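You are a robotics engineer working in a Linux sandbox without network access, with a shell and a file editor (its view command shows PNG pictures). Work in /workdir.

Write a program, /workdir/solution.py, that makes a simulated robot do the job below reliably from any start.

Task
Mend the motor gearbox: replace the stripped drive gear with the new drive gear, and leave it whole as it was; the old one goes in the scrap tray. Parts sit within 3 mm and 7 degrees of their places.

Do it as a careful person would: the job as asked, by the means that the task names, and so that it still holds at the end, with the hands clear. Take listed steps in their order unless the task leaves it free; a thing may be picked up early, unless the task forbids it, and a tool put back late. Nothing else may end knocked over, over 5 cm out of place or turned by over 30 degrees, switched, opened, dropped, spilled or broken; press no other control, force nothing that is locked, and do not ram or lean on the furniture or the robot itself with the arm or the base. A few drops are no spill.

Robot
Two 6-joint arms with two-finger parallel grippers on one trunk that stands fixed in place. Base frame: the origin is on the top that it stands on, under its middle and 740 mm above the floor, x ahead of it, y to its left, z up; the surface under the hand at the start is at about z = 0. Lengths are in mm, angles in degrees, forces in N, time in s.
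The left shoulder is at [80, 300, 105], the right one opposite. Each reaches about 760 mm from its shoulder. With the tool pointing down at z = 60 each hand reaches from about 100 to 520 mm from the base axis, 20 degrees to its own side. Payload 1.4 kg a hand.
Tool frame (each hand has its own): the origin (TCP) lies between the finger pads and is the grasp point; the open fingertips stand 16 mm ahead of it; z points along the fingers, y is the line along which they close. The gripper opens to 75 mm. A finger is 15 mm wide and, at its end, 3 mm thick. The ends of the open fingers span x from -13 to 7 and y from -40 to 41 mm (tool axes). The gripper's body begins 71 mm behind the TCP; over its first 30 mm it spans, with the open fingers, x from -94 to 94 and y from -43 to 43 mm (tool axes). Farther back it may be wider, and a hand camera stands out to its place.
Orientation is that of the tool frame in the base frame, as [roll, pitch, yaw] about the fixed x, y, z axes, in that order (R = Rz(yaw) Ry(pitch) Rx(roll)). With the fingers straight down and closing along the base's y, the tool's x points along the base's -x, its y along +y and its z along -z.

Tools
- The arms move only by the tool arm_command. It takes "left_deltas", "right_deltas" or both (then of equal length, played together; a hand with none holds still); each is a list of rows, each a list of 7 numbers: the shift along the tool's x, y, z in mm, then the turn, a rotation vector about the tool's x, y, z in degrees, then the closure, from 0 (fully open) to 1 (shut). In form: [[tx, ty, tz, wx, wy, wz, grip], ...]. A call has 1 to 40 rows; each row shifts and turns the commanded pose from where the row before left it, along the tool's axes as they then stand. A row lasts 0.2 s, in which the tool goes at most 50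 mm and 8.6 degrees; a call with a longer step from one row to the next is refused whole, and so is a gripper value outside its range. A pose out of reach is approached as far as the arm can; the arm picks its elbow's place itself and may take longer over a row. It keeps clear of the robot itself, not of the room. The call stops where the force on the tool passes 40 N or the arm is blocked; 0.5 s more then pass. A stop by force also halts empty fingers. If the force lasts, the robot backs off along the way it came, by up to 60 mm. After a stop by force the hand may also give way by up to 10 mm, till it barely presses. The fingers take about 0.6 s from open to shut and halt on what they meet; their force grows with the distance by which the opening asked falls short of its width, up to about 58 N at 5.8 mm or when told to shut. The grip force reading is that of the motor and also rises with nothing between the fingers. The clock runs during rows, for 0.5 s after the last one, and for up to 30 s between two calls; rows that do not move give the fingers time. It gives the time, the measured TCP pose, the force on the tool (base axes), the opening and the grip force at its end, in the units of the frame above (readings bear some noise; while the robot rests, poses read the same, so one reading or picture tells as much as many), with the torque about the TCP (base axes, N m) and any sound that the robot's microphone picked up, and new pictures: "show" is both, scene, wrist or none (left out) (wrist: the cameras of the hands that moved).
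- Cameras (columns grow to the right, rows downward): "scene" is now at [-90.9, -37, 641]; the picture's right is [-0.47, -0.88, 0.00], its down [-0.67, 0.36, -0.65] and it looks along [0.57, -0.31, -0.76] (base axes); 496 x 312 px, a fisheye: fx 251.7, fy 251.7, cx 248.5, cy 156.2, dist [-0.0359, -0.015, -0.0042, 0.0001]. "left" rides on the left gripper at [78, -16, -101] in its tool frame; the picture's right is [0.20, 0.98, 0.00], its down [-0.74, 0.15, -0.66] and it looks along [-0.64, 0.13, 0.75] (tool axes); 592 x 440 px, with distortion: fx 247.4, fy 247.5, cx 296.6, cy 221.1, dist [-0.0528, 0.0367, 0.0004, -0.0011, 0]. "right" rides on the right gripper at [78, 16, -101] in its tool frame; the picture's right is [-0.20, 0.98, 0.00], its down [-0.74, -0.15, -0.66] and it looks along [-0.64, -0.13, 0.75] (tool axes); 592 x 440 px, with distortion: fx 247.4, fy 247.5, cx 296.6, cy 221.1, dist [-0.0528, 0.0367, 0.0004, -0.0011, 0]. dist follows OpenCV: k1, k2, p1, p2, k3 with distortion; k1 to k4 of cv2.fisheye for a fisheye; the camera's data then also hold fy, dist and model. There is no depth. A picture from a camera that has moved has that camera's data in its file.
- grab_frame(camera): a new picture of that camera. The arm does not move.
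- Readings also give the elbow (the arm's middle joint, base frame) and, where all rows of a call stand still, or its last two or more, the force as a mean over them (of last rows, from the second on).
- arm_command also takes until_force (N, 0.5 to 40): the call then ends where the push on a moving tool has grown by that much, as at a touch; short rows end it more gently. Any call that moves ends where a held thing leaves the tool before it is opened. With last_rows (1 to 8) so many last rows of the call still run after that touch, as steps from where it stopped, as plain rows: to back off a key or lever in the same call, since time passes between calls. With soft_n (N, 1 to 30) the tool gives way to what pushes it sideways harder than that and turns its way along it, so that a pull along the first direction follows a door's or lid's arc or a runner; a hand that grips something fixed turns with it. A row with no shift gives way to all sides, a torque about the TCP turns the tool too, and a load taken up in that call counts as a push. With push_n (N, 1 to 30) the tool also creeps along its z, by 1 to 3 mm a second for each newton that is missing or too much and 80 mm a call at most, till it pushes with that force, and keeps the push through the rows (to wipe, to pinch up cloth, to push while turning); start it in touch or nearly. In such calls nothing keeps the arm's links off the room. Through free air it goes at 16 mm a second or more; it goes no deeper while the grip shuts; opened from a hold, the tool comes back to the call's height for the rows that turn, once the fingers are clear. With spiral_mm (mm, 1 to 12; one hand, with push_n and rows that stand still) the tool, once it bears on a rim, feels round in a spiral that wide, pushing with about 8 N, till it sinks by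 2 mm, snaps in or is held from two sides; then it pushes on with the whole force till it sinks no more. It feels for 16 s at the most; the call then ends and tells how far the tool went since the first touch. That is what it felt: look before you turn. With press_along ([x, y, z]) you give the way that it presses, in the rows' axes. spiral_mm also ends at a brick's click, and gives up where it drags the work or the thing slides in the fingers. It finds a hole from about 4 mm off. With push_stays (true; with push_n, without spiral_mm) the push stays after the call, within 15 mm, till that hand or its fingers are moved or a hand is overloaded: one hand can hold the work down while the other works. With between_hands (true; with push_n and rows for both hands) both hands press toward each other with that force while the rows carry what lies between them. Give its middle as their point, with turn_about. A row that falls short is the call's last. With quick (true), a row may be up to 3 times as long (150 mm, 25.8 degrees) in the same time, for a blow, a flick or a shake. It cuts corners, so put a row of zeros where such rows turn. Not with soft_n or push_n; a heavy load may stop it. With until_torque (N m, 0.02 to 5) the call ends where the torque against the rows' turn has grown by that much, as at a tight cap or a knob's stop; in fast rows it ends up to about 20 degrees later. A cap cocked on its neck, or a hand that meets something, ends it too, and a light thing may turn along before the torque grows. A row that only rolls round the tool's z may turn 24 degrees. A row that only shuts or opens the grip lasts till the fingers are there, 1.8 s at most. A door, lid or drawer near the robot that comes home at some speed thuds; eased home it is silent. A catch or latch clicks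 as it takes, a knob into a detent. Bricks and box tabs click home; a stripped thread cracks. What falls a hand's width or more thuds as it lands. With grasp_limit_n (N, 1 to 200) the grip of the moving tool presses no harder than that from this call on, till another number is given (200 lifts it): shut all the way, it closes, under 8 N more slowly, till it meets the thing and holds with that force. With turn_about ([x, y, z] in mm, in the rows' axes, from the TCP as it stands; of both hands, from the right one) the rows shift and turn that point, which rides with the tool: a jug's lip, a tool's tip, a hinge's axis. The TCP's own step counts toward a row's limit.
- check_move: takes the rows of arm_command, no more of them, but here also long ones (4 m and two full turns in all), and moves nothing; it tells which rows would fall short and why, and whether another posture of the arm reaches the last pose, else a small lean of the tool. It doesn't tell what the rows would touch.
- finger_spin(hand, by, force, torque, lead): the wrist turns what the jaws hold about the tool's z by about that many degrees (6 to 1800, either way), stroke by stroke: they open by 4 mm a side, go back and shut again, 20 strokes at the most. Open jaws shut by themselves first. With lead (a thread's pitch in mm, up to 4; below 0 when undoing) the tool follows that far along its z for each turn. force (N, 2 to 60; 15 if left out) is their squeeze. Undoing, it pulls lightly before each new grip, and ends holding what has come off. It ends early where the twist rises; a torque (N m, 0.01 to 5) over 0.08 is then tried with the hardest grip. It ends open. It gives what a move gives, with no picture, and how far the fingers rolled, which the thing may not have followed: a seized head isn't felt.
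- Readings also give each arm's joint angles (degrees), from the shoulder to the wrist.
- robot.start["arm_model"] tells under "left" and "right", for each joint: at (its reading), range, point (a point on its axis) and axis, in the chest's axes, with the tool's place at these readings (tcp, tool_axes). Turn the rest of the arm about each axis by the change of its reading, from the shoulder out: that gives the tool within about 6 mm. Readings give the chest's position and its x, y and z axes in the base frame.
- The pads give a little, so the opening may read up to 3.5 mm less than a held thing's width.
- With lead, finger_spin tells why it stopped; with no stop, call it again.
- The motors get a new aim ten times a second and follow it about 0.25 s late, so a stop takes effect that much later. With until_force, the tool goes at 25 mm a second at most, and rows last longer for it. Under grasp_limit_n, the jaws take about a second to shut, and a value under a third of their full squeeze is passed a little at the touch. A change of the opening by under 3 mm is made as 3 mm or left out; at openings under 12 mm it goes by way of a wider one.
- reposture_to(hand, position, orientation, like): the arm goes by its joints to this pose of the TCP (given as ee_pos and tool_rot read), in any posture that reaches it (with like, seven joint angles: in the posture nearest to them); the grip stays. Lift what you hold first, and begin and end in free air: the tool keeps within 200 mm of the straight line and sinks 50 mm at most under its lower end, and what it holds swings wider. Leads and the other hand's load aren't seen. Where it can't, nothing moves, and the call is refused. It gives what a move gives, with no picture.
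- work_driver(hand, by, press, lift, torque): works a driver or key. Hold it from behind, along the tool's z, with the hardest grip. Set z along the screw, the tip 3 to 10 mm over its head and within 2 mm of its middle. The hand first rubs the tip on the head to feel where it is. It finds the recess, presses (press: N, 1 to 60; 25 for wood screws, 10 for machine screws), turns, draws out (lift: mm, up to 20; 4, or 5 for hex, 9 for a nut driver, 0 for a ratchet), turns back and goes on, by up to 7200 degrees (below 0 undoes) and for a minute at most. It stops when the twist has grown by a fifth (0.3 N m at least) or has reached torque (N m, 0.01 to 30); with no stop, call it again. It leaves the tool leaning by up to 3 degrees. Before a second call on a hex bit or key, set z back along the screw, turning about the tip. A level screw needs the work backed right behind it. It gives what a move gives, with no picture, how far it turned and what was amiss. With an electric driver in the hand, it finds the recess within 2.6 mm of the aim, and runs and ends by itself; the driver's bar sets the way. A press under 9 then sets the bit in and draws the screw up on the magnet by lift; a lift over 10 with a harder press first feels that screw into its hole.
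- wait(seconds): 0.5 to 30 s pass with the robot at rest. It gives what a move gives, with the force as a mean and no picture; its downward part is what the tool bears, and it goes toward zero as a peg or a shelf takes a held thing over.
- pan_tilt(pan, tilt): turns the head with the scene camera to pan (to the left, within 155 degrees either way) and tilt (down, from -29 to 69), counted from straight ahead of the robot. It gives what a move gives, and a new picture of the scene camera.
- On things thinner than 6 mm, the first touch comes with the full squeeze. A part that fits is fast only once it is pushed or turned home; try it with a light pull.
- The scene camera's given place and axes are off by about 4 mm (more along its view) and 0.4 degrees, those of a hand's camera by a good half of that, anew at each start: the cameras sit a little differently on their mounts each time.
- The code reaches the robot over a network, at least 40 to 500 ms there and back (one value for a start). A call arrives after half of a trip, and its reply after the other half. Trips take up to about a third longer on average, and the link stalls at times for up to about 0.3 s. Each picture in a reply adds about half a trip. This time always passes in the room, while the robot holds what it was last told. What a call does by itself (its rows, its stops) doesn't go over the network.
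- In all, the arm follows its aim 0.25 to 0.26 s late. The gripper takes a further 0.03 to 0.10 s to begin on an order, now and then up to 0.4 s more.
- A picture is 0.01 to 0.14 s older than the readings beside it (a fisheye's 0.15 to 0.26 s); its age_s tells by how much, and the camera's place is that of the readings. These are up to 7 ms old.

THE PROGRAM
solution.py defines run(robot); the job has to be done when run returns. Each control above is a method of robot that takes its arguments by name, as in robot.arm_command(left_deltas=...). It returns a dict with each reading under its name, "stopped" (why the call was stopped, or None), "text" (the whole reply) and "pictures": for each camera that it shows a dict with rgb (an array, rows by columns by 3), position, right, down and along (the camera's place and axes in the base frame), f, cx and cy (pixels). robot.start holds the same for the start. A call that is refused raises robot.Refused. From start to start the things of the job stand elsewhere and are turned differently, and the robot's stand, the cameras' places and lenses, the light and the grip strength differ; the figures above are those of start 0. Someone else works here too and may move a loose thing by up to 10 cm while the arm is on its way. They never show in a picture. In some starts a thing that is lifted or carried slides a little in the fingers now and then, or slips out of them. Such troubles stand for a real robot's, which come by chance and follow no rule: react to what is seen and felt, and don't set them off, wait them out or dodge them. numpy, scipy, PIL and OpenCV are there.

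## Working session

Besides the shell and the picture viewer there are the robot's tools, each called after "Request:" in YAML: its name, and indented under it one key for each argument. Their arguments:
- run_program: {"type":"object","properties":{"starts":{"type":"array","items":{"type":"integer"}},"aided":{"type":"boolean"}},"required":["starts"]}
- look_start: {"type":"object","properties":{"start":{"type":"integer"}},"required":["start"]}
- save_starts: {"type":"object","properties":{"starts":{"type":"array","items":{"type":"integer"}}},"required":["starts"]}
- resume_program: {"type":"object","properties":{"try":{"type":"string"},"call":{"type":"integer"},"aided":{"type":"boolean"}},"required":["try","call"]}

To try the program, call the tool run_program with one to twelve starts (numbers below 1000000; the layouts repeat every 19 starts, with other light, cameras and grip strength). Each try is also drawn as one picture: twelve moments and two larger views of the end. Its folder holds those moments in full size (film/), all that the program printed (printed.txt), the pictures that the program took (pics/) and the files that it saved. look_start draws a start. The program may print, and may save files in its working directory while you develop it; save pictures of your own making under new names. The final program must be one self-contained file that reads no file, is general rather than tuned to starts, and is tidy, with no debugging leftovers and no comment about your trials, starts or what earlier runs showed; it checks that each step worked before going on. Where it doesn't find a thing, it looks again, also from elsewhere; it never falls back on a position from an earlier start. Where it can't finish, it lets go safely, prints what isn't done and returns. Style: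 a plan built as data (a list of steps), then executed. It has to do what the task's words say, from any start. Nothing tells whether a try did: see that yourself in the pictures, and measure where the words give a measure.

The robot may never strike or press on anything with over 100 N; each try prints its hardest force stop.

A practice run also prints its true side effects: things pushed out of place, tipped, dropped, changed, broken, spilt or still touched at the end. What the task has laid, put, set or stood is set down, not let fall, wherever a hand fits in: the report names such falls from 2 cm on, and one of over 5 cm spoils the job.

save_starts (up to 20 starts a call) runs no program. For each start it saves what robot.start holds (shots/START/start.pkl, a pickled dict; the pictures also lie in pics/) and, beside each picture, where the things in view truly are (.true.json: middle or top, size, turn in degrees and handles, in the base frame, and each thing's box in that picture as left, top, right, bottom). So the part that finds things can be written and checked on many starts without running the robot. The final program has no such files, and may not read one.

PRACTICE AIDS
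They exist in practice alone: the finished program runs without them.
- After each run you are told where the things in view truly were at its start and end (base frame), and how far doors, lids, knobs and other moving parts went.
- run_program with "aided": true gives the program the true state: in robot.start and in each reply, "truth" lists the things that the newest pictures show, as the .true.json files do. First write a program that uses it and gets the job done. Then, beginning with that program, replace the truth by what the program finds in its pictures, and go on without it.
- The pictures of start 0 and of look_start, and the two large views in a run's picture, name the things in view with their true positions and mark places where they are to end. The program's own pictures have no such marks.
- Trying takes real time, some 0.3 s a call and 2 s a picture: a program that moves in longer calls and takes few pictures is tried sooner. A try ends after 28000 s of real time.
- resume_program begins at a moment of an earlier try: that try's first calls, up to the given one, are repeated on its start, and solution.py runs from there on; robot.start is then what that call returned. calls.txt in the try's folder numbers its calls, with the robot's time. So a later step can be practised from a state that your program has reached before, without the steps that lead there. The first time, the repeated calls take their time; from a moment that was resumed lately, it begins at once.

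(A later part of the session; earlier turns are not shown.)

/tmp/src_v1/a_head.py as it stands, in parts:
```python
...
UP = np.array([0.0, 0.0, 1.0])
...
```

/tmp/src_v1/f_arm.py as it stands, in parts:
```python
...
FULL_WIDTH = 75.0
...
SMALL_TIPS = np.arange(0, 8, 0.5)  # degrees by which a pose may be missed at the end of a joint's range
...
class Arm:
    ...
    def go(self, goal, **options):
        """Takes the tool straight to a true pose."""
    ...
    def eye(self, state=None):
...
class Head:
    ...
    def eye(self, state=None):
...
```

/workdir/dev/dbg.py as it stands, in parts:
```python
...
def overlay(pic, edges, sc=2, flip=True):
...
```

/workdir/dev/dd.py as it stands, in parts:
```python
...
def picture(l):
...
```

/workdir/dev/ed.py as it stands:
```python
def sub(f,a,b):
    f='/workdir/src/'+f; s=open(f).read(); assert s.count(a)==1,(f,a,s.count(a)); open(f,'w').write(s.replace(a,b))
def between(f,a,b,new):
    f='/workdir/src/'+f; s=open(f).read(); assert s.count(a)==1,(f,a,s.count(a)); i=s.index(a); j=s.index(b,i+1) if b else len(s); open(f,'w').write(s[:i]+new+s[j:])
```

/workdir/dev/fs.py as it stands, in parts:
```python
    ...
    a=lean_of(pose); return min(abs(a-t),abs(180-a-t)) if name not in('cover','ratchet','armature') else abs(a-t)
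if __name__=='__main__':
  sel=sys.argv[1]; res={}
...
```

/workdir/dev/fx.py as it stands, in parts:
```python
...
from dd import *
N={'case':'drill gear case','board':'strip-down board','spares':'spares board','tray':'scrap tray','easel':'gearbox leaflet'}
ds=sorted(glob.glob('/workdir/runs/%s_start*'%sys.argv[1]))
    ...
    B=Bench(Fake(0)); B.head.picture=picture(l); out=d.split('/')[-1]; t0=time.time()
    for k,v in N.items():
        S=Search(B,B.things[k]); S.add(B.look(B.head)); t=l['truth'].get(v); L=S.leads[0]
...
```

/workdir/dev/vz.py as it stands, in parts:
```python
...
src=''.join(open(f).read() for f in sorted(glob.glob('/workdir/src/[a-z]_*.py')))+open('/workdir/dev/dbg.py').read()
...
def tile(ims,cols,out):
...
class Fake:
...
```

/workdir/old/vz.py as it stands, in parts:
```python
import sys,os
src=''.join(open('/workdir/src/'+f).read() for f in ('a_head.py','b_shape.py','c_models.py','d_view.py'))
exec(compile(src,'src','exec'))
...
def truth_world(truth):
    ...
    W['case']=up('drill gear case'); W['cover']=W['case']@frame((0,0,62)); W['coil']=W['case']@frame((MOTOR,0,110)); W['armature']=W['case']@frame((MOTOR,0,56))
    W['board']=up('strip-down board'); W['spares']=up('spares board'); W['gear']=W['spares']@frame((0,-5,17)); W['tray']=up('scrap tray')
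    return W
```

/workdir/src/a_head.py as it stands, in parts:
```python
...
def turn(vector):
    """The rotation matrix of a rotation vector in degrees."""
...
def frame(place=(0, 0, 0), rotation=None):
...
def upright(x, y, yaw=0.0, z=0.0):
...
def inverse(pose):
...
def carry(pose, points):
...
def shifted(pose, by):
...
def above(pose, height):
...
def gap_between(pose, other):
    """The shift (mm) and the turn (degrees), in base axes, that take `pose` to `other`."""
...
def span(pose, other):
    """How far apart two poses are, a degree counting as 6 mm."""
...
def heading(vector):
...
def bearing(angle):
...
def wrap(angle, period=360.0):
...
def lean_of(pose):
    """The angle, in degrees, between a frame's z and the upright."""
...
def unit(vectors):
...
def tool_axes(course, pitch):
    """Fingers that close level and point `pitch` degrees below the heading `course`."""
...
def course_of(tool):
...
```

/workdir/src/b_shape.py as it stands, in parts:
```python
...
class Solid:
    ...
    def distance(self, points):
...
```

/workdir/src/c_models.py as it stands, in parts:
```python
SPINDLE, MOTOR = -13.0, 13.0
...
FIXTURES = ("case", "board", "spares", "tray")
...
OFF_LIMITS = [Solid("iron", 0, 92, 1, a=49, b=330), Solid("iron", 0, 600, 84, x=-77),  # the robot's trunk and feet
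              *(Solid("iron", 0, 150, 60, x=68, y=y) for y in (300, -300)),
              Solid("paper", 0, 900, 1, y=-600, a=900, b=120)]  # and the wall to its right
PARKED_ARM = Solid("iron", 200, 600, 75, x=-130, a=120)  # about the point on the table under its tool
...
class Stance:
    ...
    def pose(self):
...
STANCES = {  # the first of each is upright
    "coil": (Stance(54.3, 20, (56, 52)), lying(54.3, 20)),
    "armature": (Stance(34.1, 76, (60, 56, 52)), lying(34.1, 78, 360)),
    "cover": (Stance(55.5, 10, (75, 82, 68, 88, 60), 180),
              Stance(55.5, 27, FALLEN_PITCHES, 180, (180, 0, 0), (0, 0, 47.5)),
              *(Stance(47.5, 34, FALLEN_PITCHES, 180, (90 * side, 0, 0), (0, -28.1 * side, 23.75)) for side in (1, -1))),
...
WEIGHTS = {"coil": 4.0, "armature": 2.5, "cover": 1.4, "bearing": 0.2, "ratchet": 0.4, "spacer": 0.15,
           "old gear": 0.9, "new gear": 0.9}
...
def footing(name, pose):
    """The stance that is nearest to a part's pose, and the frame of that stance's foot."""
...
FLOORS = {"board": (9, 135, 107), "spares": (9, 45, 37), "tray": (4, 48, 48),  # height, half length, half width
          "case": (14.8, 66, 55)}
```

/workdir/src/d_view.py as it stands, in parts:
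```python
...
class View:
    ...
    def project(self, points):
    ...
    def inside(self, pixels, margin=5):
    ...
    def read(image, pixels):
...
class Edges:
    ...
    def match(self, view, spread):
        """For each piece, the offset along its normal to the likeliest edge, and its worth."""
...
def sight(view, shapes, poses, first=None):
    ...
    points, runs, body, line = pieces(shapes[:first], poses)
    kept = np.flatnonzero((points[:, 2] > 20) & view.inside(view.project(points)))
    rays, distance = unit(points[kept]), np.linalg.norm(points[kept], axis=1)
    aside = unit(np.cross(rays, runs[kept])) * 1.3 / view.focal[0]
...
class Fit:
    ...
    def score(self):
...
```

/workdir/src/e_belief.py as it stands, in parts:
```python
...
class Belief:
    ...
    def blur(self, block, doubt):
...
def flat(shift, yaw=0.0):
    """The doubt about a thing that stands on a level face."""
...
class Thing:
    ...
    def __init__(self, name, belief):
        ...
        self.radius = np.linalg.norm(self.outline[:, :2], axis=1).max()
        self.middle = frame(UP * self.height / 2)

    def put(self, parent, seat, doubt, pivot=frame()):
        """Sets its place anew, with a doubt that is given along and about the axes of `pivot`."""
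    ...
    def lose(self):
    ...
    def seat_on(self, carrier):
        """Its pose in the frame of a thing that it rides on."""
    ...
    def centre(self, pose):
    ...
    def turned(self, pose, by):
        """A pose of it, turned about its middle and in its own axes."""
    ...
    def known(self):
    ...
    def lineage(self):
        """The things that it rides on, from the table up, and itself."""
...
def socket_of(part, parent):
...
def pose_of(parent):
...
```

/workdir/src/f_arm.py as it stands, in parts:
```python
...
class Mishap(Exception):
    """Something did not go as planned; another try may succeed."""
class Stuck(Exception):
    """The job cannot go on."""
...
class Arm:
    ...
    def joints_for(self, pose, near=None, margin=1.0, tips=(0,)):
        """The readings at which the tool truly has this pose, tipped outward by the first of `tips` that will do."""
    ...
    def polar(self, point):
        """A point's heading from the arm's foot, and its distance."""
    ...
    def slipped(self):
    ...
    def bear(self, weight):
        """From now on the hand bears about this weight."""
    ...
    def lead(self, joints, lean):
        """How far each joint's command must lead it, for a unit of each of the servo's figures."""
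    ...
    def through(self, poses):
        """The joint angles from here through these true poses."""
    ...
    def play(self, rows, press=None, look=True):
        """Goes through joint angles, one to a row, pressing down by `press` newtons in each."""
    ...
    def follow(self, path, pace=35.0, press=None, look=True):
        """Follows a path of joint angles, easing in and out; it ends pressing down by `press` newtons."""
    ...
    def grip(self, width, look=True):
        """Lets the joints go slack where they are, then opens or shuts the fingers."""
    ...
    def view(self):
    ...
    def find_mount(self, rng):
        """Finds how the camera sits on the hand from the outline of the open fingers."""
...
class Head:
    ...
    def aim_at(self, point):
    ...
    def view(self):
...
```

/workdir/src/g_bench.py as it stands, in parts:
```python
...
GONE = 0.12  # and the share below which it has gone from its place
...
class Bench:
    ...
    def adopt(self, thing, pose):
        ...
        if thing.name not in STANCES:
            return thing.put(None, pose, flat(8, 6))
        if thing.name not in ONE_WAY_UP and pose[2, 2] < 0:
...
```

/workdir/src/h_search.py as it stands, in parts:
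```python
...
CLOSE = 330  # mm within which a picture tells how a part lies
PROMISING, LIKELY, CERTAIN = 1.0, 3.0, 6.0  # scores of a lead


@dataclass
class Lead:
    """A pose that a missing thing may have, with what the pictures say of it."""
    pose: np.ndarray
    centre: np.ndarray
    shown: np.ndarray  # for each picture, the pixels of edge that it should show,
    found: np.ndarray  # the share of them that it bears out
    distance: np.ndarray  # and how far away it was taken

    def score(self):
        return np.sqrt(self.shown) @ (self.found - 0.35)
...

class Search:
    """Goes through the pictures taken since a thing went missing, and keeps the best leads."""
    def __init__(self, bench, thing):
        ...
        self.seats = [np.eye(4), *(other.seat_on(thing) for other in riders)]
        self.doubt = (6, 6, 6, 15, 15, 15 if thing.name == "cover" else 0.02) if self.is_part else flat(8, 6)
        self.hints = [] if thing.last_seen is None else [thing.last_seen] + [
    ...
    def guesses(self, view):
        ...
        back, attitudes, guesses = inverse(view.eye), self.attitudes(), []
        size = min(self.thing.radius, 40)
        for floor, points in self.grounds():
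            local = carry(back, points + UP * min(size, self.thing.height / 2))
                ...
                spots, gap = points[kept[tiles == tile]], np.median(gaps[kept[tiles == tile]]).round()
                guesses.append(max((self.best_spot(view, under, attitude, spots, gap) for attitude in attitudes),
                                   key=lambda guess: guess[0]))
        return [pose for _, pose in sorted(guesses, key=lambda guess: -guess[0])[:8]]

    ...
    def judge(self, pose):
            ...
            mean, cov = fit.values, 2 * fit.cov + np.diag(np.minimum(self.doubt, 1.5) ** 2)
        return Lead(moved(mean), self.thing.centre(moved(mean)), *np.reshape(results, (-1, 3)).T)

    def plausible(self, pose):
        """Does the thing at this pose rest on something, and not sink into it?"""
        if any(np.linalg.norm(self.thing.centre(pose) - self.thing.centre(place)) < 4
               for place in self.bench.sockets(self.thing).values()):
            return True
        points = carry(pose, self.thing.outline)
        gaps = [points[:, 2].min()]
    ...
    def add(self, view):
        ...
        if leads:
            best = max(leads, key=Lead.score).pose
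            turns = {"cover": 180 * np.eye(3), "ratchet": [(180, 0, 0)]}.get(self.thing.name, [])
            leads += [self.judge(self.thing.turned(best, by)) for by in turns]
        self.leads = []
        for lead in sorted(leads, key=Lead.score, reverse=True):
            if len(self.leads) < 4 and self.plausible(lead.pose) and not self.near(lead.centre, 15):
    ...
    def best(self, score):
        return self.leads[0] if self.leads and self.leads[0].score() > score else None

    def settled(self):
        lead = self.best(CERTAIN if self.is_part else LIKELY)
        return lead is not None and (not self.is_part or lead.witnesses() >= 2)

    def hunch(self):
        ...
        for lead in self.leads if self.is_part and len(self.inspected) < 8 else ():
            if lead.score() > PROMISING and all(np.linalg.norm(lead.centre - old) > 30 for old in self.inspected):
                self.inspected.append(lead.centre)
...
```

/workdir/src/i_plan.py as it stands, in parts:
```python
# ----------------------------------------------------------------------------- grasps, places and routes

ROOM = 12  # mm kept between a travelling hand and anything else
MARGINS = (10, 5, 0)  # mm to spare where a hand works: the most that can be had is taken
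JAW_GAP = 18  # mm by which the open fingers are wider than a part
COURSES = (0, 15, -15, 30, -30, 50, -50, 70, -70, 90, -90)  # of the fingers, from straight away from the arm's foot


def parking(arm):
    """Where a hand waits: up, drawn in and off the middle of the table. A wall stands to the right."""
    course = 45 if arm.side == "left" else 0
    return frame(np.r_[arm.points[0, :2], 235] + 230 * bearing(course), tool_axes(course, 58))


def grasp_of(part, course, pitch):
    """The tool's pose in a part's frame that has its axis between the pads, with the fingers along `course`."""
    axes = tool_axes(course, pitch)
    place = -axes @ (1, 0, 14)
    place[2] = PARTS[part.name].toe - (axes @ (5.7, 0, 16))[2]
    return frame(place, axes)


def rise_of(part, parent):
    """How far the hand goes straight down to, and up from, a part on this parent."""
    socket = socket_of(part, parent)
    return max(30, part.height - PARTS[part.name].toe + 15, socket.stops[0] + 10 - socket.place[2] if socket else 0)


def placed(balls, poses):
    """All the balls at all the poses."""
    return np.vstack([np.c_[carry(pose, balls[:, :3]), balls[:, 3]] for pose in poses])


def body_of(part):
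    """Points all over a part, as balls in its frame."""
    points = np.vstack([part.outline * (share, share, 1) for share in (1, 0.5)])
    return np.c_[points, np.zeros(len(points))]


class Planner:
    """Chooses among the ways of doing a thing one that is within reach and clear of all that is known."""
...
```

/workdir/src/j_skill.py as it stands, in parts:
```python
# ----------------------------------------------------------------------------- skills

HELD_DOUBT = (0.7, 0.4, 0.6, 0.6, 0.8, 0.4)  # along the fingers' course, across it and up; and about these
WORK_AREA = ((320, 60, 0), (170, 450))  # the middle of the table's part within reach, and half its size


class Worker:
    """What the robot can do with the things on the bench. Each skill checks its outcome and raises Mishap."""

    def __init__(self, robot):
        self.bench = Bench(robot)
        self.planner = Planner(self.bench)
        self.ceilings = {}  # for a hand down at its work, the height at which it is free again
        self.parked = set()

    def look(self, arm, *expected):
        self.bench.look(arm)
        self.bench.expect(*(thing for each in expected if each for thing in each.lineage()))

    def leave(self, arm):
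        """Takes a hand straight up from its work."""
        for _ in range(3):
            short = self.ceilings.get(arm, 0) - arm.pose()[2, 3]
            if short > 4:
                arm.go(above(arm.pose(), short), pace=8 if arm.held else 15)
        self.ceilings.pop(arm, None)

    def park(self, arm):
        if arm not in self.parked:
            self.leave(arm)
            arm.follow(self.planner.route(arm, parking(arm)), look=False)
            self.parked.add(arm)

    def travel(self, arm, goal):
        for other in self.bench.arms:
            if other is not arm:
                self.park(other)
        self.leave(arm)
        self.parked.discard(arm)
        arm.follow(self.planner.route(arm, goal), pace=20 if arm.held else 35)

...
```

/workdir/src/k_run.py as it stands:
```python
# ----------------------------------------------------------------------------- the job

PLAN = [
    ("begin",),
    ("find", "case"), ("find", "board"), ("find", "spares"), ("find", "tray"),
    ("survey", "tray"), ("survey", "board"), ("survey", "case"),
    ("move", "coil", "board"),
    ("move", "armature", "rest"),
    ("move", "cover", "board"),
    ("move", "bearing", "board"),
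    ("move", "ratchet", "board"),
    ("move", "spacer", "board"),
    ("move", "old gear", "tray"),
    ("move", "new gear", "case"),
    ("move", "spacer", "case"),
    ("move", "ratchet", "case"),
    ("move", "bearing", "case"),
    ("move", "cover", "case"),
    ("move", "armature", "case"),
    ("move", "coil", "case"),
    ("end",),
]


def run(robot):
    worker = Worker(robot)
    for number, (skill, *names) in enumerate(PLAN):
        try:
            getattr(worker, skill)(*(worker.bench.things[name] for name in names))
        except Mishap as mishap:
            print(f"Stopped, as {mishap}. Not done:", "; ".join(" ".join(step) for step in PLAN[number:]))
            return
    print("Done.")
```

```bash
cd /workdir/dev; export OMP_NUM_THREADS=1; python - <<'EOF'
from ed import *
sub('h_search.py','''        size = min(self.thing.radius, 40)
''','''        size = self.thing.radius
''')
sub('h_search.py','''                guesses.append(max((self.best_spot(view, under, attitude, spots, gap) for attitude in attitudes),
                                   key=lambda guess: guess[0]))
''','''                here = (self.best_spot(view, under, attitude, spots, gap) for attitude in attitudes)
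                guesses += sorted(here, key=lambda guess: -guess[0])[:2 if self.is_part else 6]
''')
sub('h_search.py','key=lambda guess: -guess[0])[:8]]','key=lambda guess: -guess[0])[:10]]')
sub('h_search.py','if self.is_part else flat(8, 6)','if self.is_part else (8, 8, 4, 0.4, 0.4, 6)')
sub('g_bench.py','return thing.put(None, pose, flat(8, 6))','return thing.put(None, upright(*pose[:2, 3], heading(pose[:3, 0])), flat(8, 6))')
sub('h_search.py','''        if any(np.linalg.norm(self.thing.centre(pose) - self.thing.centre(place)) < 4
               for place in self.bench.sockets(self.thing).values()):
            return True
''','''        if not self.is_part or any(np.linalg.norm(self.thing.centre(pose) - self.thing.centre(place)) < 4
                                   for place in self.bench.sockets(self.thing).values()):
            return True
''')
EOF
(timeout 570 python fx.py 011 0 2 > /tmp/f0.txt 2>&1 &) ; timeout 570 python fx.py 011 1 2 > /tmp/f1.txt 2>&1; sleep 15; cat /tmp/f0.txt /tmp/f1.txt
```

```text
011_start0 | case 6.5 0.68/385 e[-10.   0.] 0 f1.7 | board 6.0 0.68/331 e[-11.   0.] -0 f-1.0 | spares 3.5 0.61/189 e[-10.  -0.] -1 f0.0 | tray 5.7 0.92/98 e[-12.  -1.] 1 f-1.5 | easel 5.3 0.88/102 e[-11.  -1.] -0 f-0.3 41s
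011_start13 | case 0.6 0.38/377 e[5. 6.] 10 f-2.3 | board 7.1 0.74/332 e[3. 7.] -0 f-5.0 | spares 4.6 0.68/189 e[2. 5.] -2 f-2.2 | tray 4.8 0.84/94 e[-2.  9.] 2 f-1.6 | easel 5.2 0.87/97 e[2. 5.] 0 f-1.0 48s
011_start2 | case 5.6 0.62/433 e[5. 3.] -1 f1.6 | board 7.0 0.74/326 e[ 5. -1.] 0 f-2.0 | spares 5.6 0.77/181 e[4. 1.] 0 f-2.3 | tray 4.8 0.84/96 e[1. 2.] -1 f-1.5 | easel 5.4 0.89/100 e[3. 0.] -1 f-0.4 36s
011_start4 | case 6.6 0.67/427 e[-1. -4.] 0 f3.1 | board 7.1 0.78/280 e[ 3. -6.] -0 f-1.2 | spares 3.4 0.60/187 e[-3. -4.] -4 f0.0 | tray 5.4 0.93/85 e[-5. -2.] -2 f0.0 | easel 5.5 0.90/101 e[ 1. -7.] -1 f-0.2 35s
011_start6 | case -1.2 0.29/416 e[-18. -14.] 155 f-2.7 | board 8.2 0.82/299 e[8. 4.] -0 f-1.8 | spares 3.3 0.60/179 e[4. 5.] -0 f-2.6 | tray 4.0 0.82/73 e[3. 7.] -1 f-2.7 | easel 5.5 0.90/100 e[5. 1.] 0 f-0.3 46s
011_start8 | case 0.6 0.38/401 e[-23. -13.] 95 f0.4 | board 7.0 0.76/294 e[0. 1.] -1 f3.6 | spares 6.8 0.82/208 e[-1.  1.] -1 f-2.0 | tray 5.6 0.94/88 e[-6.  3.] -3 f0.0 | easel 5.4 0.89/101 e[-2. -0.] -0 f-0.2 44s
011_start1 | case 3.8 0.54/380 e[-2. -7.] 1 f1.8 | board 5.6 0.67/304 e[-4. -8.] -1 f-1.6 | spares 5.4 0.74/195 e[-5. -6.] -3 f0.0 | tray 3.9 0.81/72 e[-7. -6.] -0 f-0.9 | easel 5.2 0.88/97 e[-4. -8.] -0 f-0.7 39s
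011_start15 | case 3.0 0.49/444 e[0. 3.] -0 f-0.1 | board 9.6 0.87/340 e[-0.  3.] 0 f-2.0 | spares 3.1 0.57/190 e[-2.  4.] -1 f0.0 | tray 5.0 0.90/82 e[-4.  6.] 0 f-1.8 | easel 5.6 0.90/103 e[0. 4.] 0 f-0.2 38s
011_start3 | case 2.1 0.46/374 e[3. 2.] 1 f-1.7 | board 3.6 0.55/315 e[3. 2.] 0 f-2.8 | spares 4.2 0.66/181 e[3. 0.] 0 f-2.7 | tray 4.6 0.85/82 e[-1.  0.] -1 f-1.7 | easel 0.1 0.36/99 e[-387. -439.] -11 f-0.5 38s
011_start5 | case 2.4 0.47/392 e[  9. -16.] -85 f-1.6 | board 7.2 0.74/338 e[-2. -2.] -0 f-5.9 | spares 4.9 0.70/193 e[-3. -2.] -1 f-3.2 | tray 3.3 0.74/73 e[-5. -1.] 3 f-1.4 | easel 5.3 0.87/102 e[-5. -2.] 0 f-0.2 41s
011_start7 | case 4.3 0.56/422 e[-5.  0.] 2 f2.6 | board 6.8 0.75/293 e[-4.  2.] -0 f-2.3 | spares 4.2 0.67/180 e[-5. -2.] -1 f-2.7 | tray 3.7 0.77/76 e[-5. -2.] -0 f-2.4 | easel 5.5 0.89/101 e[-5. -2.] 0 f-0.2 43s
011_start9 | case 4.4 0.57/418 e[-0.  2.] -4 f0.4 | board 6.4 0.71/312 e[-1.  4.] 0 f-3.1 | spares 5.1 0.72/192 e[-1.  0.] -1 f-2.3 | tray 4.0 0.80/79 e[-3. -0.] -1 f-2.2 | easel 5.5 0.90/101 e[-2. -1.] 0 f-0.6 40s
```

```bash
cd /workdir/dev; export OMP_NUM_THREADS=1; python - <<'EOF'
from ed import *
sub('e_belief.py','self.middle = frame(UP * self.height / 2)','self.middle = frame((MOTOR if name == "case" else 0, 0, self.height / 2))')
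sub('h_search.py','''            turns = {"cover": 180 * np.eye(3), "ratchet": [(180, 0, 0)]}.get(self.thing.name, [])
            leads += [self.judge(self.thing.turned(best, by)) for by in turns]
''','''            leads += [self.judge(self.thing.turned(best, by)) for by in LOOKALIKES.get(self.thing.name, ())]
''')
sub('h_search.py','''  # scores of a lead
''','''  # scores of a lead
LOOKALIKES = {"cover": 180 * np.eye(3), "ratchet": [(180, 0, 0)],  # turns after which a thing looks much the same
              "case": [(0, 0, yaw) for yaw in range(0, 360, 10)], "board": [(0, 0, 180)],
              "spares": [(0, 0, yaw) for yaw in (90, 180, 270)]}
''')
EOF
sed -i 's/^    for k,v in N.items():$/    for k,v in list(N.items())[:int(sys.argv[4])]:/' fx.py
(timeout 570 python fx.py '0[01][19]' 0 2 1 > /tmp/f0.txt 2>&1 &) ; timeout 570 python fx.py '0[01][19]' 1 2 1 > /tmp/f1.txt 2>&1; sleep 15; cat /tmp/f0.txt /tmp/f1.txt
```

```text
009_start0 | case 6.9 0.70/388 e[-11.   0.] -1 f-1.7 50s
009_start1 | case 3.9 0.55/381 e[-3. -7.] -1 f-2.1 48s
Traceback (most recent call last):
  File "/workdir/dev/fx.py", line 6, in <module>
    f=open(d+'/log.pkl','rb'); l=None
FileNotFoundError: [Errno 2] No such file or directory: '/workdir/runs/009_start11/log.pkl'
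```

```bash
cd /workdir/dev; export OMP_NUM_THREADS=1; sed -i "s#^    f=open(d+'/log.pkl','rb'); l=None#    if not os.path.exists(d+'/log.pkl'): continue\n    f=open(d+'/log.pkl','rb'); l=None#" fx.py
python - <<'EOF'
from ed import *
sub('h_search.py','range(0, 360, 10)], "board"','range(0, 360, 15)], "board"')
EOF
cat > /tmp/p.py <<'EOF'
import sys,cProfile,pstats; sys.path.insert(0,'/workdir/dev'); sys.argv=['fx','011','10','100','1']
cProfile.run(open('/workdir/dev/fx.py').read(),'/tmp/prof'); pstats.Stats('/tmp/prof').sort_stats('cumtime').print_stats(22)
EOF
python /tmp/p.py | cut -c1-150; uptime; ps aux --sort=-%cpu | head -4
```

```text
011_start8 | case 2.6 0.48/397 e[-2. -2.] -4 f-1.3 52s
Sun Dec 27 18:43:45 2026    /tmp/prof

         4825866 function calls (4808974 primitive calls) in 52.745 seconds

   Ordered by: cumulative time
   List reduced from 2377 to 22 due to restriction <22>

   ncalls  tottime  percall  cumtime  percall filename:lineno(function)
    390/1    0.008    0.000   52.747   52.747 {built-in method builtins.exec}
        1    0.001    0.001   51.905   51.905 src:1226(add)
     1017    0.044    0.000   46.685    0.046 src:1185(see)
     1017    0.415    0.000   46.641    0.046 src:468(sight)
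     1017    7.864    0.008   42.037    0.041 src:391(cast)
        1    0.029    0.029   30.654   30.654 src:1154(guesses)
4241/2297    0.011    0.000   30.544    0.013 {built-in method builtins.sorted}
      666    0.008    0.000   30.533    0.046 src:1169(<genexpr>)
      648    0.159    0.000   30.525    0.047 src:1173(best_spot)
    45765   20.503    0.000   30.357    0.001 src:215(entry)
       34    0.004    0.000   21.249    0.625 src:1191(judge)
      369    0.004    0.000   17.230    0.047 src:1206(see)
       34    0.343    0.010   12.665    0.373 src:488(search)
       34    0.048    0.001    8.566    0.252 src:528(refine)
    62855    6.540    0.000    6.540    0.000 {method 'argmax' of 'numpy.ndarray' objects}
   107392    3.592    0.000    3.592    0.000 {method 'reduce' of 'numpy.ufunc' objects}
      813    0.721    0.001    3.337    0.004 src:427(likeness)
     1017    0.436    0.000    2.474    0.002 src:454(pieces)
    47516    0.091    0.000    1.665    0.000 {method 'max' of 'numpy.ndarray' objects}
    45833    0.074    0.000    1.631    0.000 {method 'min' of 'numpy.ndarray' objects}
     2136    0.013    0.000    1.612    0.001 src:385(read)


 18:43:46 up  4:16,  0 users,  load average: 2.49, 2.43, 2.38
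USER       PID %CPU %MEM    VSZ   RSS TTY      STAT START   TIME COMMAND
root       713  0.6  0.0      0     0 ?        I    14:38   1:33 [kdamond.0]
```

```bash
cd /workdir/dev; export OMP_NUM_THREADS=1; pkill -f fx.py; cat /tmp/f0.txt /tmp/f1.txt; python - <<'EOF'
from ed import *
sub('d_view.py','''    kept = np.flatnonzero((points[:, 2] > 20) & view.inside(view.project(points)))
    rays,''','''    strides = np.clip(2.5 * np.linalg.norm(points, axis=1) // (np.linalg.norm(runs, axis=1) * view.focal[0]), 1, 8)
    runs = runs * strides[:, None]
    kept = np.flatnonzero((np.arange(len(runs)) % strides == 0) & (points[:, 2] > 20) & view.inside(view.project(points)))
    rays,''')
EOF
(timeout 570 python fx.py '0[01][19]' 0 2 1 > /tmp/f0.txt 2>&1 &) ; timeout 570 python fx.py '0[01][19]' 1 2 1 > /tmp/f1.txt 2>&1; sleep 15; cat /tmp/f0.txt /tmp/f1.txt
```

```text
009_start0 | case 6.9 0.70/388 e[-11.   0.] -1 f-1.7 50s
009_start10 | case 3.9 0.55/385 e[-4.  3.] -0 f-1.4 54s
009_start1 | case 3.9 0.55/381 e[-3. -7.] -1 f-2.1 48s
Traceback (most recent call last):
  File "/workdir/dev/fx.py", line 6, in <module>
    f=open(d+'/log.pkl','rb'); l=None
FileNotFoundError: [Errno 2] No such file or directory: '/workdir/runs/009_start11/log.pkl'
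009_start0 | case 6.9 0.70/392 e[-12.   0.] -1 f-1.7 21s
009_start10 | case 4.1 0.56/379 e[-3.  3.] -2 f-1.1 22s
009_start12 | case 3.1 0.51/389 e[6. 4.] 1 f-3.0 21s
009_start3 | case 2.7 0.49/376 e[5. 2.] -1 f-2.2 21s
009_start6 | case 0.6 0.38/406 e[4. 4.] -0 f-2.3 20s
009_start8 | case 3.3 0.51/398 e[-2. -2.] -3 f-2.7 19s
011_start0 | case 6.3 0.67/386 e[-10.   0.] 1 f-1.3 23s
011_start13 | case 1.4 0.42/372 e[6. 6.] 7 f-2.1 22s
011_start2 | case 5.8 0.63/422 e[6. 3.] -1 f0.0 25s
011_start4 | case 7.2 0.70/429 e[ 1. -4.] 0 f0.0 23s
011_start6 | case 1.6 0.43/406 e[4. 5.] 3 f-2.3 21s
009_start1 | case 3.7 0.54/373 e[-3. -7.] 0 f-3.3 20s
009_start2 | case 6.6 0.67/420 e[6. 3.] 0 f0.0 24s
009_start5 | case 3.9 0.55/381 e[ 0. -1.] 1 f-1.5 23s
009_start7 | case 4.2 0.56/409 e[-2.  0.] -4 f-3.0 21s
009_start9 | case 5.9 0.64/409 e[2. 3.] -3 f-2.4 22s
011_start1 | case 4.2 0.57/373 e[-3. -7.] -0 f-2.1 16s
011_start15 | case 2.8 0.48/445 e[-0.  3.] -0 f-3.9 25s
011_start3 | case 2.3 0.47/370 e[4. 2.] -1 f-0.9 21s
011_start5 | case 3.6 0.53/386 e[-0. -1.] 1 f-2.1 21s
011_start7 | case 4.2 0.55/418 e[-4.  0.] 0 f-3.6 19s
011_start9 | case 6.3 0.67/401 e[2. 4.] -0 f-2.6 22s
```

```bash
cd /workdir/dev; export OMP_NUM_THREADS=1; cat > /tmp/e.py <<'EOF'
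import sys; sys.path.insert(0,'/workdir/dev')
from dd import *
ims=[]
for d in ('009_start6','011_start13','011_start3','011_start4'):
    f=open('/workdir/runs/'+d+'/log.pkl','rb'); l=None
    while not l:
        tag,it=pickle.load(f)
        if tag=='look' and it['side']=='scene': l=it
    B=Bench(Fake(0)); B.head.picture=picture(l); t=l['truth']['drill gear case']
    S=Search(B,B.things['case']); v=B.look(B.head); S.views=[v]; L=S.judge(upright(*t['centre'][:2],t['yaw'])); print(L.score(),L.found)
    e=S.see(v,[],inverse(v.eye)@L.pose); e.miss,e.worth=e.match(v,1); px=v.project(carry(inverse(v.eye),L.centre+UP*60))
    ims.append(cv2.getRectSubPix(cv2.resize(B.head.picture['rgb'][:,:,::-1],None,fx=5,fy=5,interpolation=cv2.INTER_CUBIC),(440,480),tuple(px*5)))
    ims.append(cv2.getRectSubPix(overlay(B.head.picture,e,5),(440,480),tuple(px*5)))
tile(ims,4,'/tmp/m.png')
EOF
python /tmp/e.py
```

```text
0.46072227515908715 [0.37]
0.9258594543014111 [0.4]
2.006962841470129 [0.45]
7.033627813468656 [0.69]
```

View /tmp/m.png

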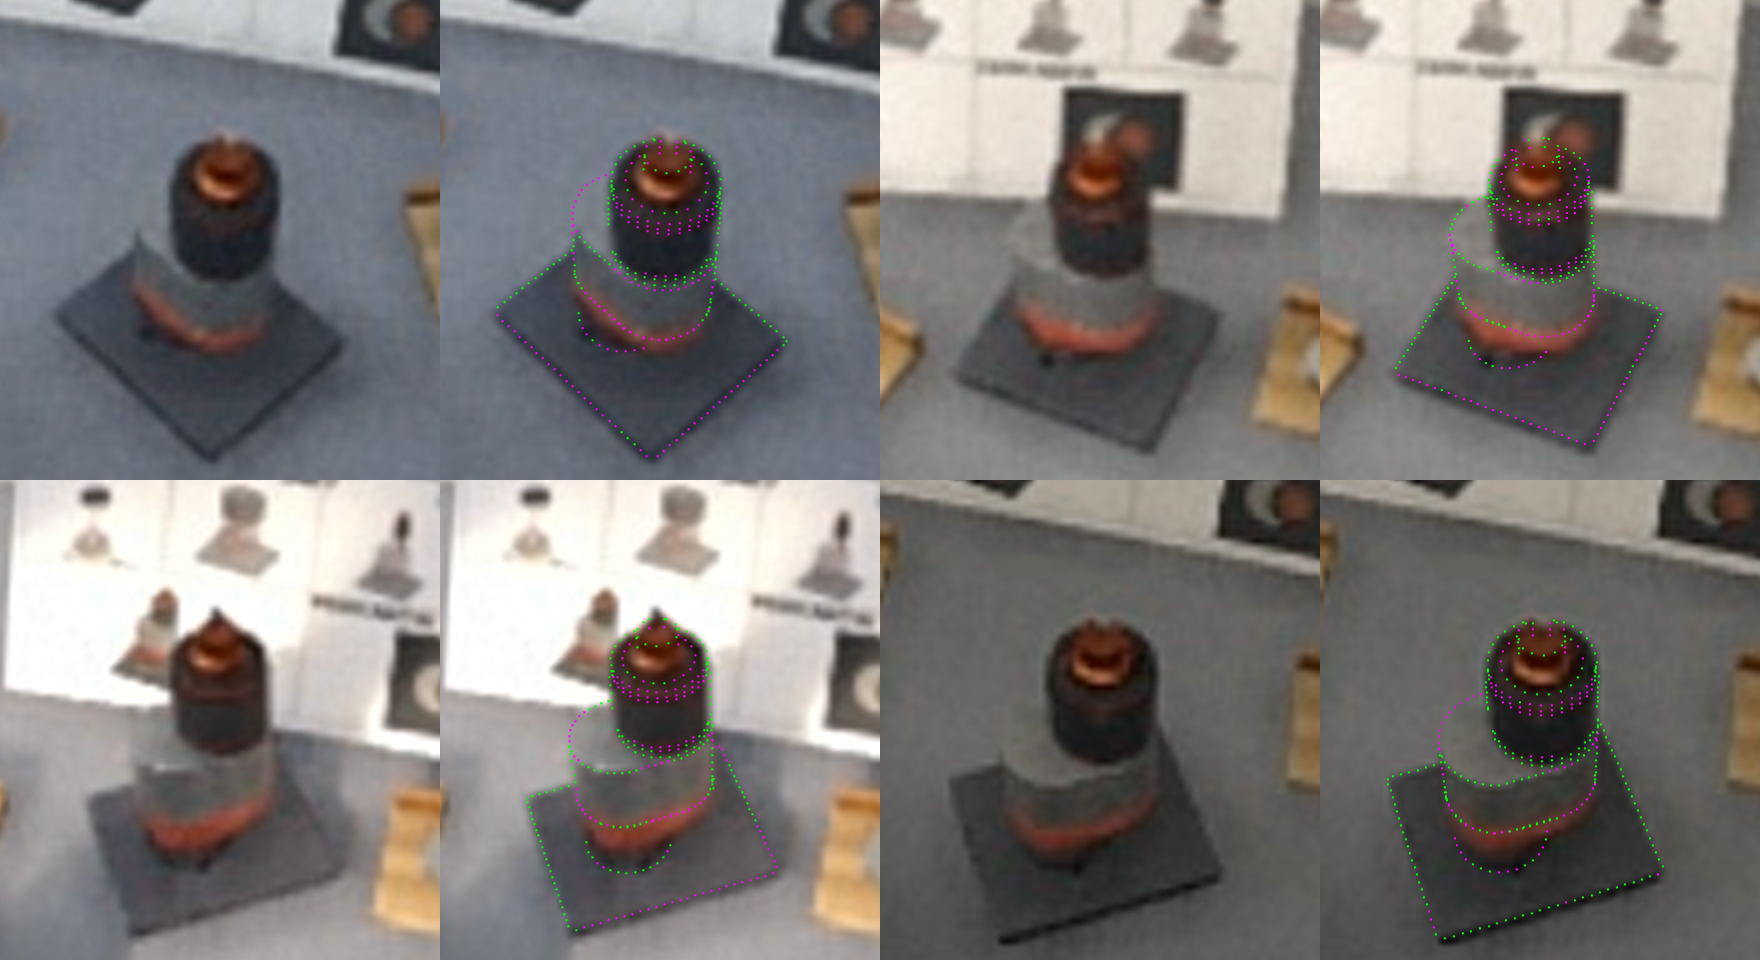

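```bash
cd /workdir/dev; export OMP_NUM_THREADS=1; python - <<'EOF'
from ed import *
between('h_search.py','@dataclass\nclass Lead','class Search','''@dataclass
class Lead:
    """A pose that a missing thing may have, with what the pictures say of it."""
    pose: np.ndarray
    centre: np.ndarray
    score: float
    witnesses: int  # pictures from close by that bear it out


''')
sub('h_search.py','''        return Lead(moved(mean), self.thing.centre(moved(mean)), *np.reshape(results, (-1, 3)).T)
''','''        shown, found, distance = np.reshape(results, (-1, 3)).T
        return Lead(moved(mean), self.thing.centre(moved(mean)), np.sqrt(shown) @ (found - (0.35 if self.is_part else 0.25)),
                    np.count_nonzero((shown > 25) & (found > 0.4) & (distance < CLOSE)))
''')
sub('h_search.py','best = max(leads, key=Lead.score).pose','best = max(leads, key=lambda lead: lead.score).pose')
sub('h_search.py','sorted(leads, key=Lead.score, reverse=True)','sorted(leads, key=lambda lead: -lead.score)')
sub('h_search.py','self.leads[0].score() > score','self.leads[0].score > score')
sub('h_search.py','lead.witnesses() >= 2','lead.witnesses >= 2')
sub('h_search.py','lead.score() > PROMISING','lead.score > PROMISING')
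open('/workdir/src/i_plan.py','w').write('''
# ----------------------------------------------------------------------------- grasps, places and routes

ROOM = 24  # mm kept between a travelling hand and anything else
MARGINS = (10, 5, 0)  # mm to spare where a hand works: the most that can be had is taken
JAW_GAP = 18  # mm by which the open fingers are wider than a part
BACK_OFF = 55  # mm from which one hand comes straight in to take a part from the other
COURSES = np.array((0, 15, -15, 30, -30, 50, -50, 70, -70, 90, -90))  # of the fingers, from the arm's own heading
LOOKOUTS = ((85, 130), (72, 120), (78, 170), (58, 110), (70, 200), (58, 235))  # pitch and height of a hand that looks


@dataclass(frozen=True)
class Grasp:
    """In a part's frame: the tool, and a frame between the pads with x along the fingers' course and y across it."""
    tool: np.ndarray
    pivot: np.ndarray
    width: float

    def spread(self):
        return min(self.width + JAW_GAP, FULL_WIDTH)

    def backed(self, by):
        return self.tool @ frame((0, 0, -by))


def grasp_of(stance, course, pitch, higher=0):
    """The grasp of a part in this stance that has its middle between the pads."""
    axes, back, toe = tool_axes(course, pitch), inverse(stance.pose()), stance.toe + higher
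    place = -axes @ (1, 0, 14)
    place[2] = toe - (axes @ (5.7, 0, 16))[2]
    return Grasp(back @ frame(place, axes), back @ upright(0, 0, course, toe + 4), stance.width)


def hold_of(arm):
    """The grasp by which a hand holds its part."""
    return Grasp(inverse(arm.held.seat_on(arm)), arm.held.pivot, arm.held_width)


def parking(arm):
    """Where a hand waits: up, drawn in and off the middle of the table."""
    course = 45 if arm.side == "left" else 0
    return frame(np.r_[arm.points[0, :2], 235] + 230 * bearing(course), tool_axes(course, 58))


def placed(balls, poses):
    """All the balls at all the poses."""
    return np.vstack([np.c_[carry(pose, balls[:, :3]), balls[:, 3]] for pose in poses])


def body_of(part):
    """Points all over a part, as balls in its frame."""
    points = np.vstack([part.outline * (share, share, 1) for share in (1, 0.5)])
    return np.c_[points, np.zeros(len(points))]


def gap_of(balls, others):
    return (cdist(balls[:, :3], others[:, :3]) - balls[:, 3:] - others[:, 3]).min()


def axes_of(first, second):
    """Axes with x along `first`, and y toward `second`."""
    third = unit(np.cross(first, second))
    return np.c_[unit(first), np.cross(third, unit(first)), third]


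class Planner:
    """Chooses among the ways of doing a thing one that is within reach and clear of all that is known."""

    def __init__(self, bench):
        self.bench = bench

    def load(self, arm):
        """Balls, in the tool's frame, that hold the hand and what it carries."""
        balls = [arm.balls(width) for width in (arm.width, arm.opening or arm.width)]
        return np.vstack(balls + [placed(body_of(arm.held), [arm.held.seat_on(arm)])] if arm.held else balls)

    def room(self, arm, balls, without=None, floor=None):
        """The least gap between an arm's balls and all but the thing `without`; or all that is higher than `floor`."""
        middles, other = balls[:, :3], self.bench.other(arm)
        gaps = [solid.distance(middles) - 10 for solid in OFF_LIMITS]
        if floor is None:
            blind = not all(self.bench.things[name].known() for name in FIXTURES)
            gaps.append(middles[:, 2] - 180 * blind)
        if other.offers:
            theirs = placed(self.load(other), [other.pose()])
            gaps.append((cdist(middles, theirs[:, :3]) - theirs[:, 3]).min(axis=1))
        else:
            waits = parking(other)
            gaps.append(PARKED_ARM.distance(carry(inverse(upright(*waits[:2, 3], course_of(waits))), middles)))
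        for thing, pose in self.bench.obstacles():
            if thing is not without:
                local = carry(inverse(pose), middles)
                gaps += [solid.distance(local) for solid in thing.shape
                         if floor is None or abs(pose[2, 2]) < 0.98 or carry(pose, UP * solid.z1)[2] > floor + 1]
        return (np.min(gaps, axis=0) - balls[:, 3]).min()

    def rise(self, part, pose, grasp):
        """How far the hand goes straight down to, and up from, a part at this pose."""
        rises = [30, carry(pose, part.outline)[:, 2].max() + 15 - carry(pose @ grasp.tool, (5.7, 0, 16))[2]]
        for parent, place in self.bench.sockets(part).items():
            if np.linalg.norm((place - pose)[:2, 3]) < 15:
                rises.append(socket_of(part, parent).stops[0] + 10 - pose[2, 3])
        return max(rises)

    def suits(self, arm, part, pose, grasp, margin):
        """Can the open hand go straight down to the part at this pose, and up again?"""
        if not 160 + 4 * margin < arm.polar(pose[:3, 3])[1] < 720:
            return False
        poses = [above(pose @ grasp.tool, height) for height in np.linspace(0, self.rise(part, pose, grasp), 5)]
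        balls, floor = placed(arm.balls(grasp.spread()), poses), carry(pose, part.outline)[:, 2].min()
        return ((balls[:, 2] - balls[:, 3]).min() > floor - 4.5 and self.room(arm, balls, part, floor) > margin - 3
                and arm.joints_for(poses[0], margin=2 + 0.4 * margin) is not None
                and arm.joints_for(poses[-1], margin=1 + 0.4 * margin, tips=(0, 4 - 0.4 * margin)) is not None)

    def holds(self, part, pose, margin, every):
        """The arms and grasps that can take a part at this pose; of grasps that differ only in spin, one or `every`."""
        stance, foot = footing(part.name, pose)
        for pitch, arm in product(stance.pitches, self.bench.nearest(pose[:3, 3])):
            courses = [] if stance.period else arm.polar(pose[:3, 3])[0] - heading(foot[:3, 0]) + COURSES
            grasps = (grasp_of(stance, course, pitch) for course in [*courses, 0, 180])
            fitting = (grasp for grasp in grasps if self.suits(arm, part, pose, grasp, margin))
            yield from ((arm, grasp) for grasp in islice(fitting, None if every or stance.period else 1))

    def spots(self, arm, part, parent):
        """Free places for a part on a thing's floor or on the table, in that thing's frame, the handiest first."""
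        height, *half = FLOORS[parent.name] if parent else (0, 150, 500)
        counts = (np.array(half) - part.radius - 8) // 14
        spots = np.stack(np.meshgrid(*(14 * np.arange(-count, count + 1) for count in counts), [height]), axis=-1)
        spots = spots.reshape(-1, 3) + (0 if parent else (300, 0, 0))
        places, free = carry(pose_of(parent), spots), []
        reaches = {other: np.linalg.norm(places[:, :2] - other.points[0, :2], axis=1) for other in self.bench.arms}
        if parent is None:
            costs = sum(np.abs(reach - 330) for reach in reaches.values())
        elif parent.name == "board":
            to_case = np.linalg.norm(places - self.bench.things["case"].pose()[:3, 3], axis=1)
            costs = np.abs(reaches[arm] - 290) + to_case * (0.5 if part.height < 20 else -0.3)
        else:
            costs = np.linalg.norm(spots[:, :2], axis=1)
        for i in np.argsort(costs):
            column = np.array([(*places[i] + UP * z, part.radius) for z in (5, part.height)])
            if all(np.linalg.norm(spots[i] - spot) > 22 for spot in free) and self.room(arm, column, part, height) > 14:
                free.append(spots[i])
            if len(free) == (24 if parent else 8):
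                break
        return free

    def route(self, arm, goal):
        """Joint angles along the lowest clear way to a pose."""
        end, balls, routes = arm.joints_for(goal, tips=SMALL_TIPS), self.load(arm), []
        if end is None:
            raise Mishap(f"the {arm.side} hand cannot reach {goal[:3, 3].round()}")
        at_ends = self.room(arm, placed(balls, [arm.pose(), goal]))
        for height in range(int(min(arm.pose()[2, 3], goal[2, 3])), 340, 15):
            knots = [arm.joints, self.raised(arm, arm.pose(), height), self.raised(arm, goal, height), end]
            if any(knot is None for knot in knots):
                continue
            legs = [np.linspace(a, b, 2 + int(np.abs(b - a).max() / 1.5)) for a, b in zip(knots, knots[1:])]
            up, across, down = (self.room(arm, placed(balls, [arm.pose(joints=joints) for joints in leg])) for leg in legs)
            if min(up, down) > min(3, at_ends - 3) and across > min(3, at_ends - 1):
                routes.append((min(across, min(up, down) + max(0, ROOM + 3 - at_ends), ROOM), np.vstack(legs)))
                if routes[-1][0] == ROOM:
                    break
        if not routes:
            raise Mishap(f"the {arm.side} hand has no clear way to {goal[:3, 3].round()}")
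        return max(routes, key=lambda route: route[0] // 3)[1]

    @staticmethod
    def raised(arm, pose, height):
        """Joint angles that have the tool over this pose at `height` or more, tipped if need be."""
        course, reach = arm.polar(pose[:3, 3])
        lift = max(0, height - pose[2, 3])
        outward = bearing(course) * np.clip(220 - reach, 0, lift)
        return arm.joints_for(shifted(pose, UP * lift + outward), tips=range(0, 46, 3))

    def vantage(self, arm, point, aside):
        """A clear pose from which the hand's camera has a point in plain view, or None."""
        course, balls = arm.polar(point)[0] + aside, self.load(arm)
        for (pitch, height), ahead in product(LOOKOUTS, (24, 16, 29, 8)):
            pose = frame(UP * height, tool_axes(course, pitch))
            eye = carry(pose, arm.mount[:3, 3])
            back = (eye[2] - point[2]) / np.tan(np.radians(pitch - ahead)) + eye @ bearing(course)
            pose = shifted(pose, point * (1, 1, 0) - bearing(course) * back)
            if (arm.polar(pose[:3, 3])[1] > 170 and arm.joints_for(pose, margin=3) is not None
                    and self.room(arm, placed(balls, [pose])) > ROOM):
                return pose
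        return None


class Errand:
    """Chooses the next step that brings a part nearer to its target."""

    def __init__(self, planner, part, target):
        self.planner, self.bench, self.part, self.target = planner, planner.bench, part, target
        self.spots, self.leads_on = cache(planner.spots), cache(self.goes_direct_from)

    def steps(self):
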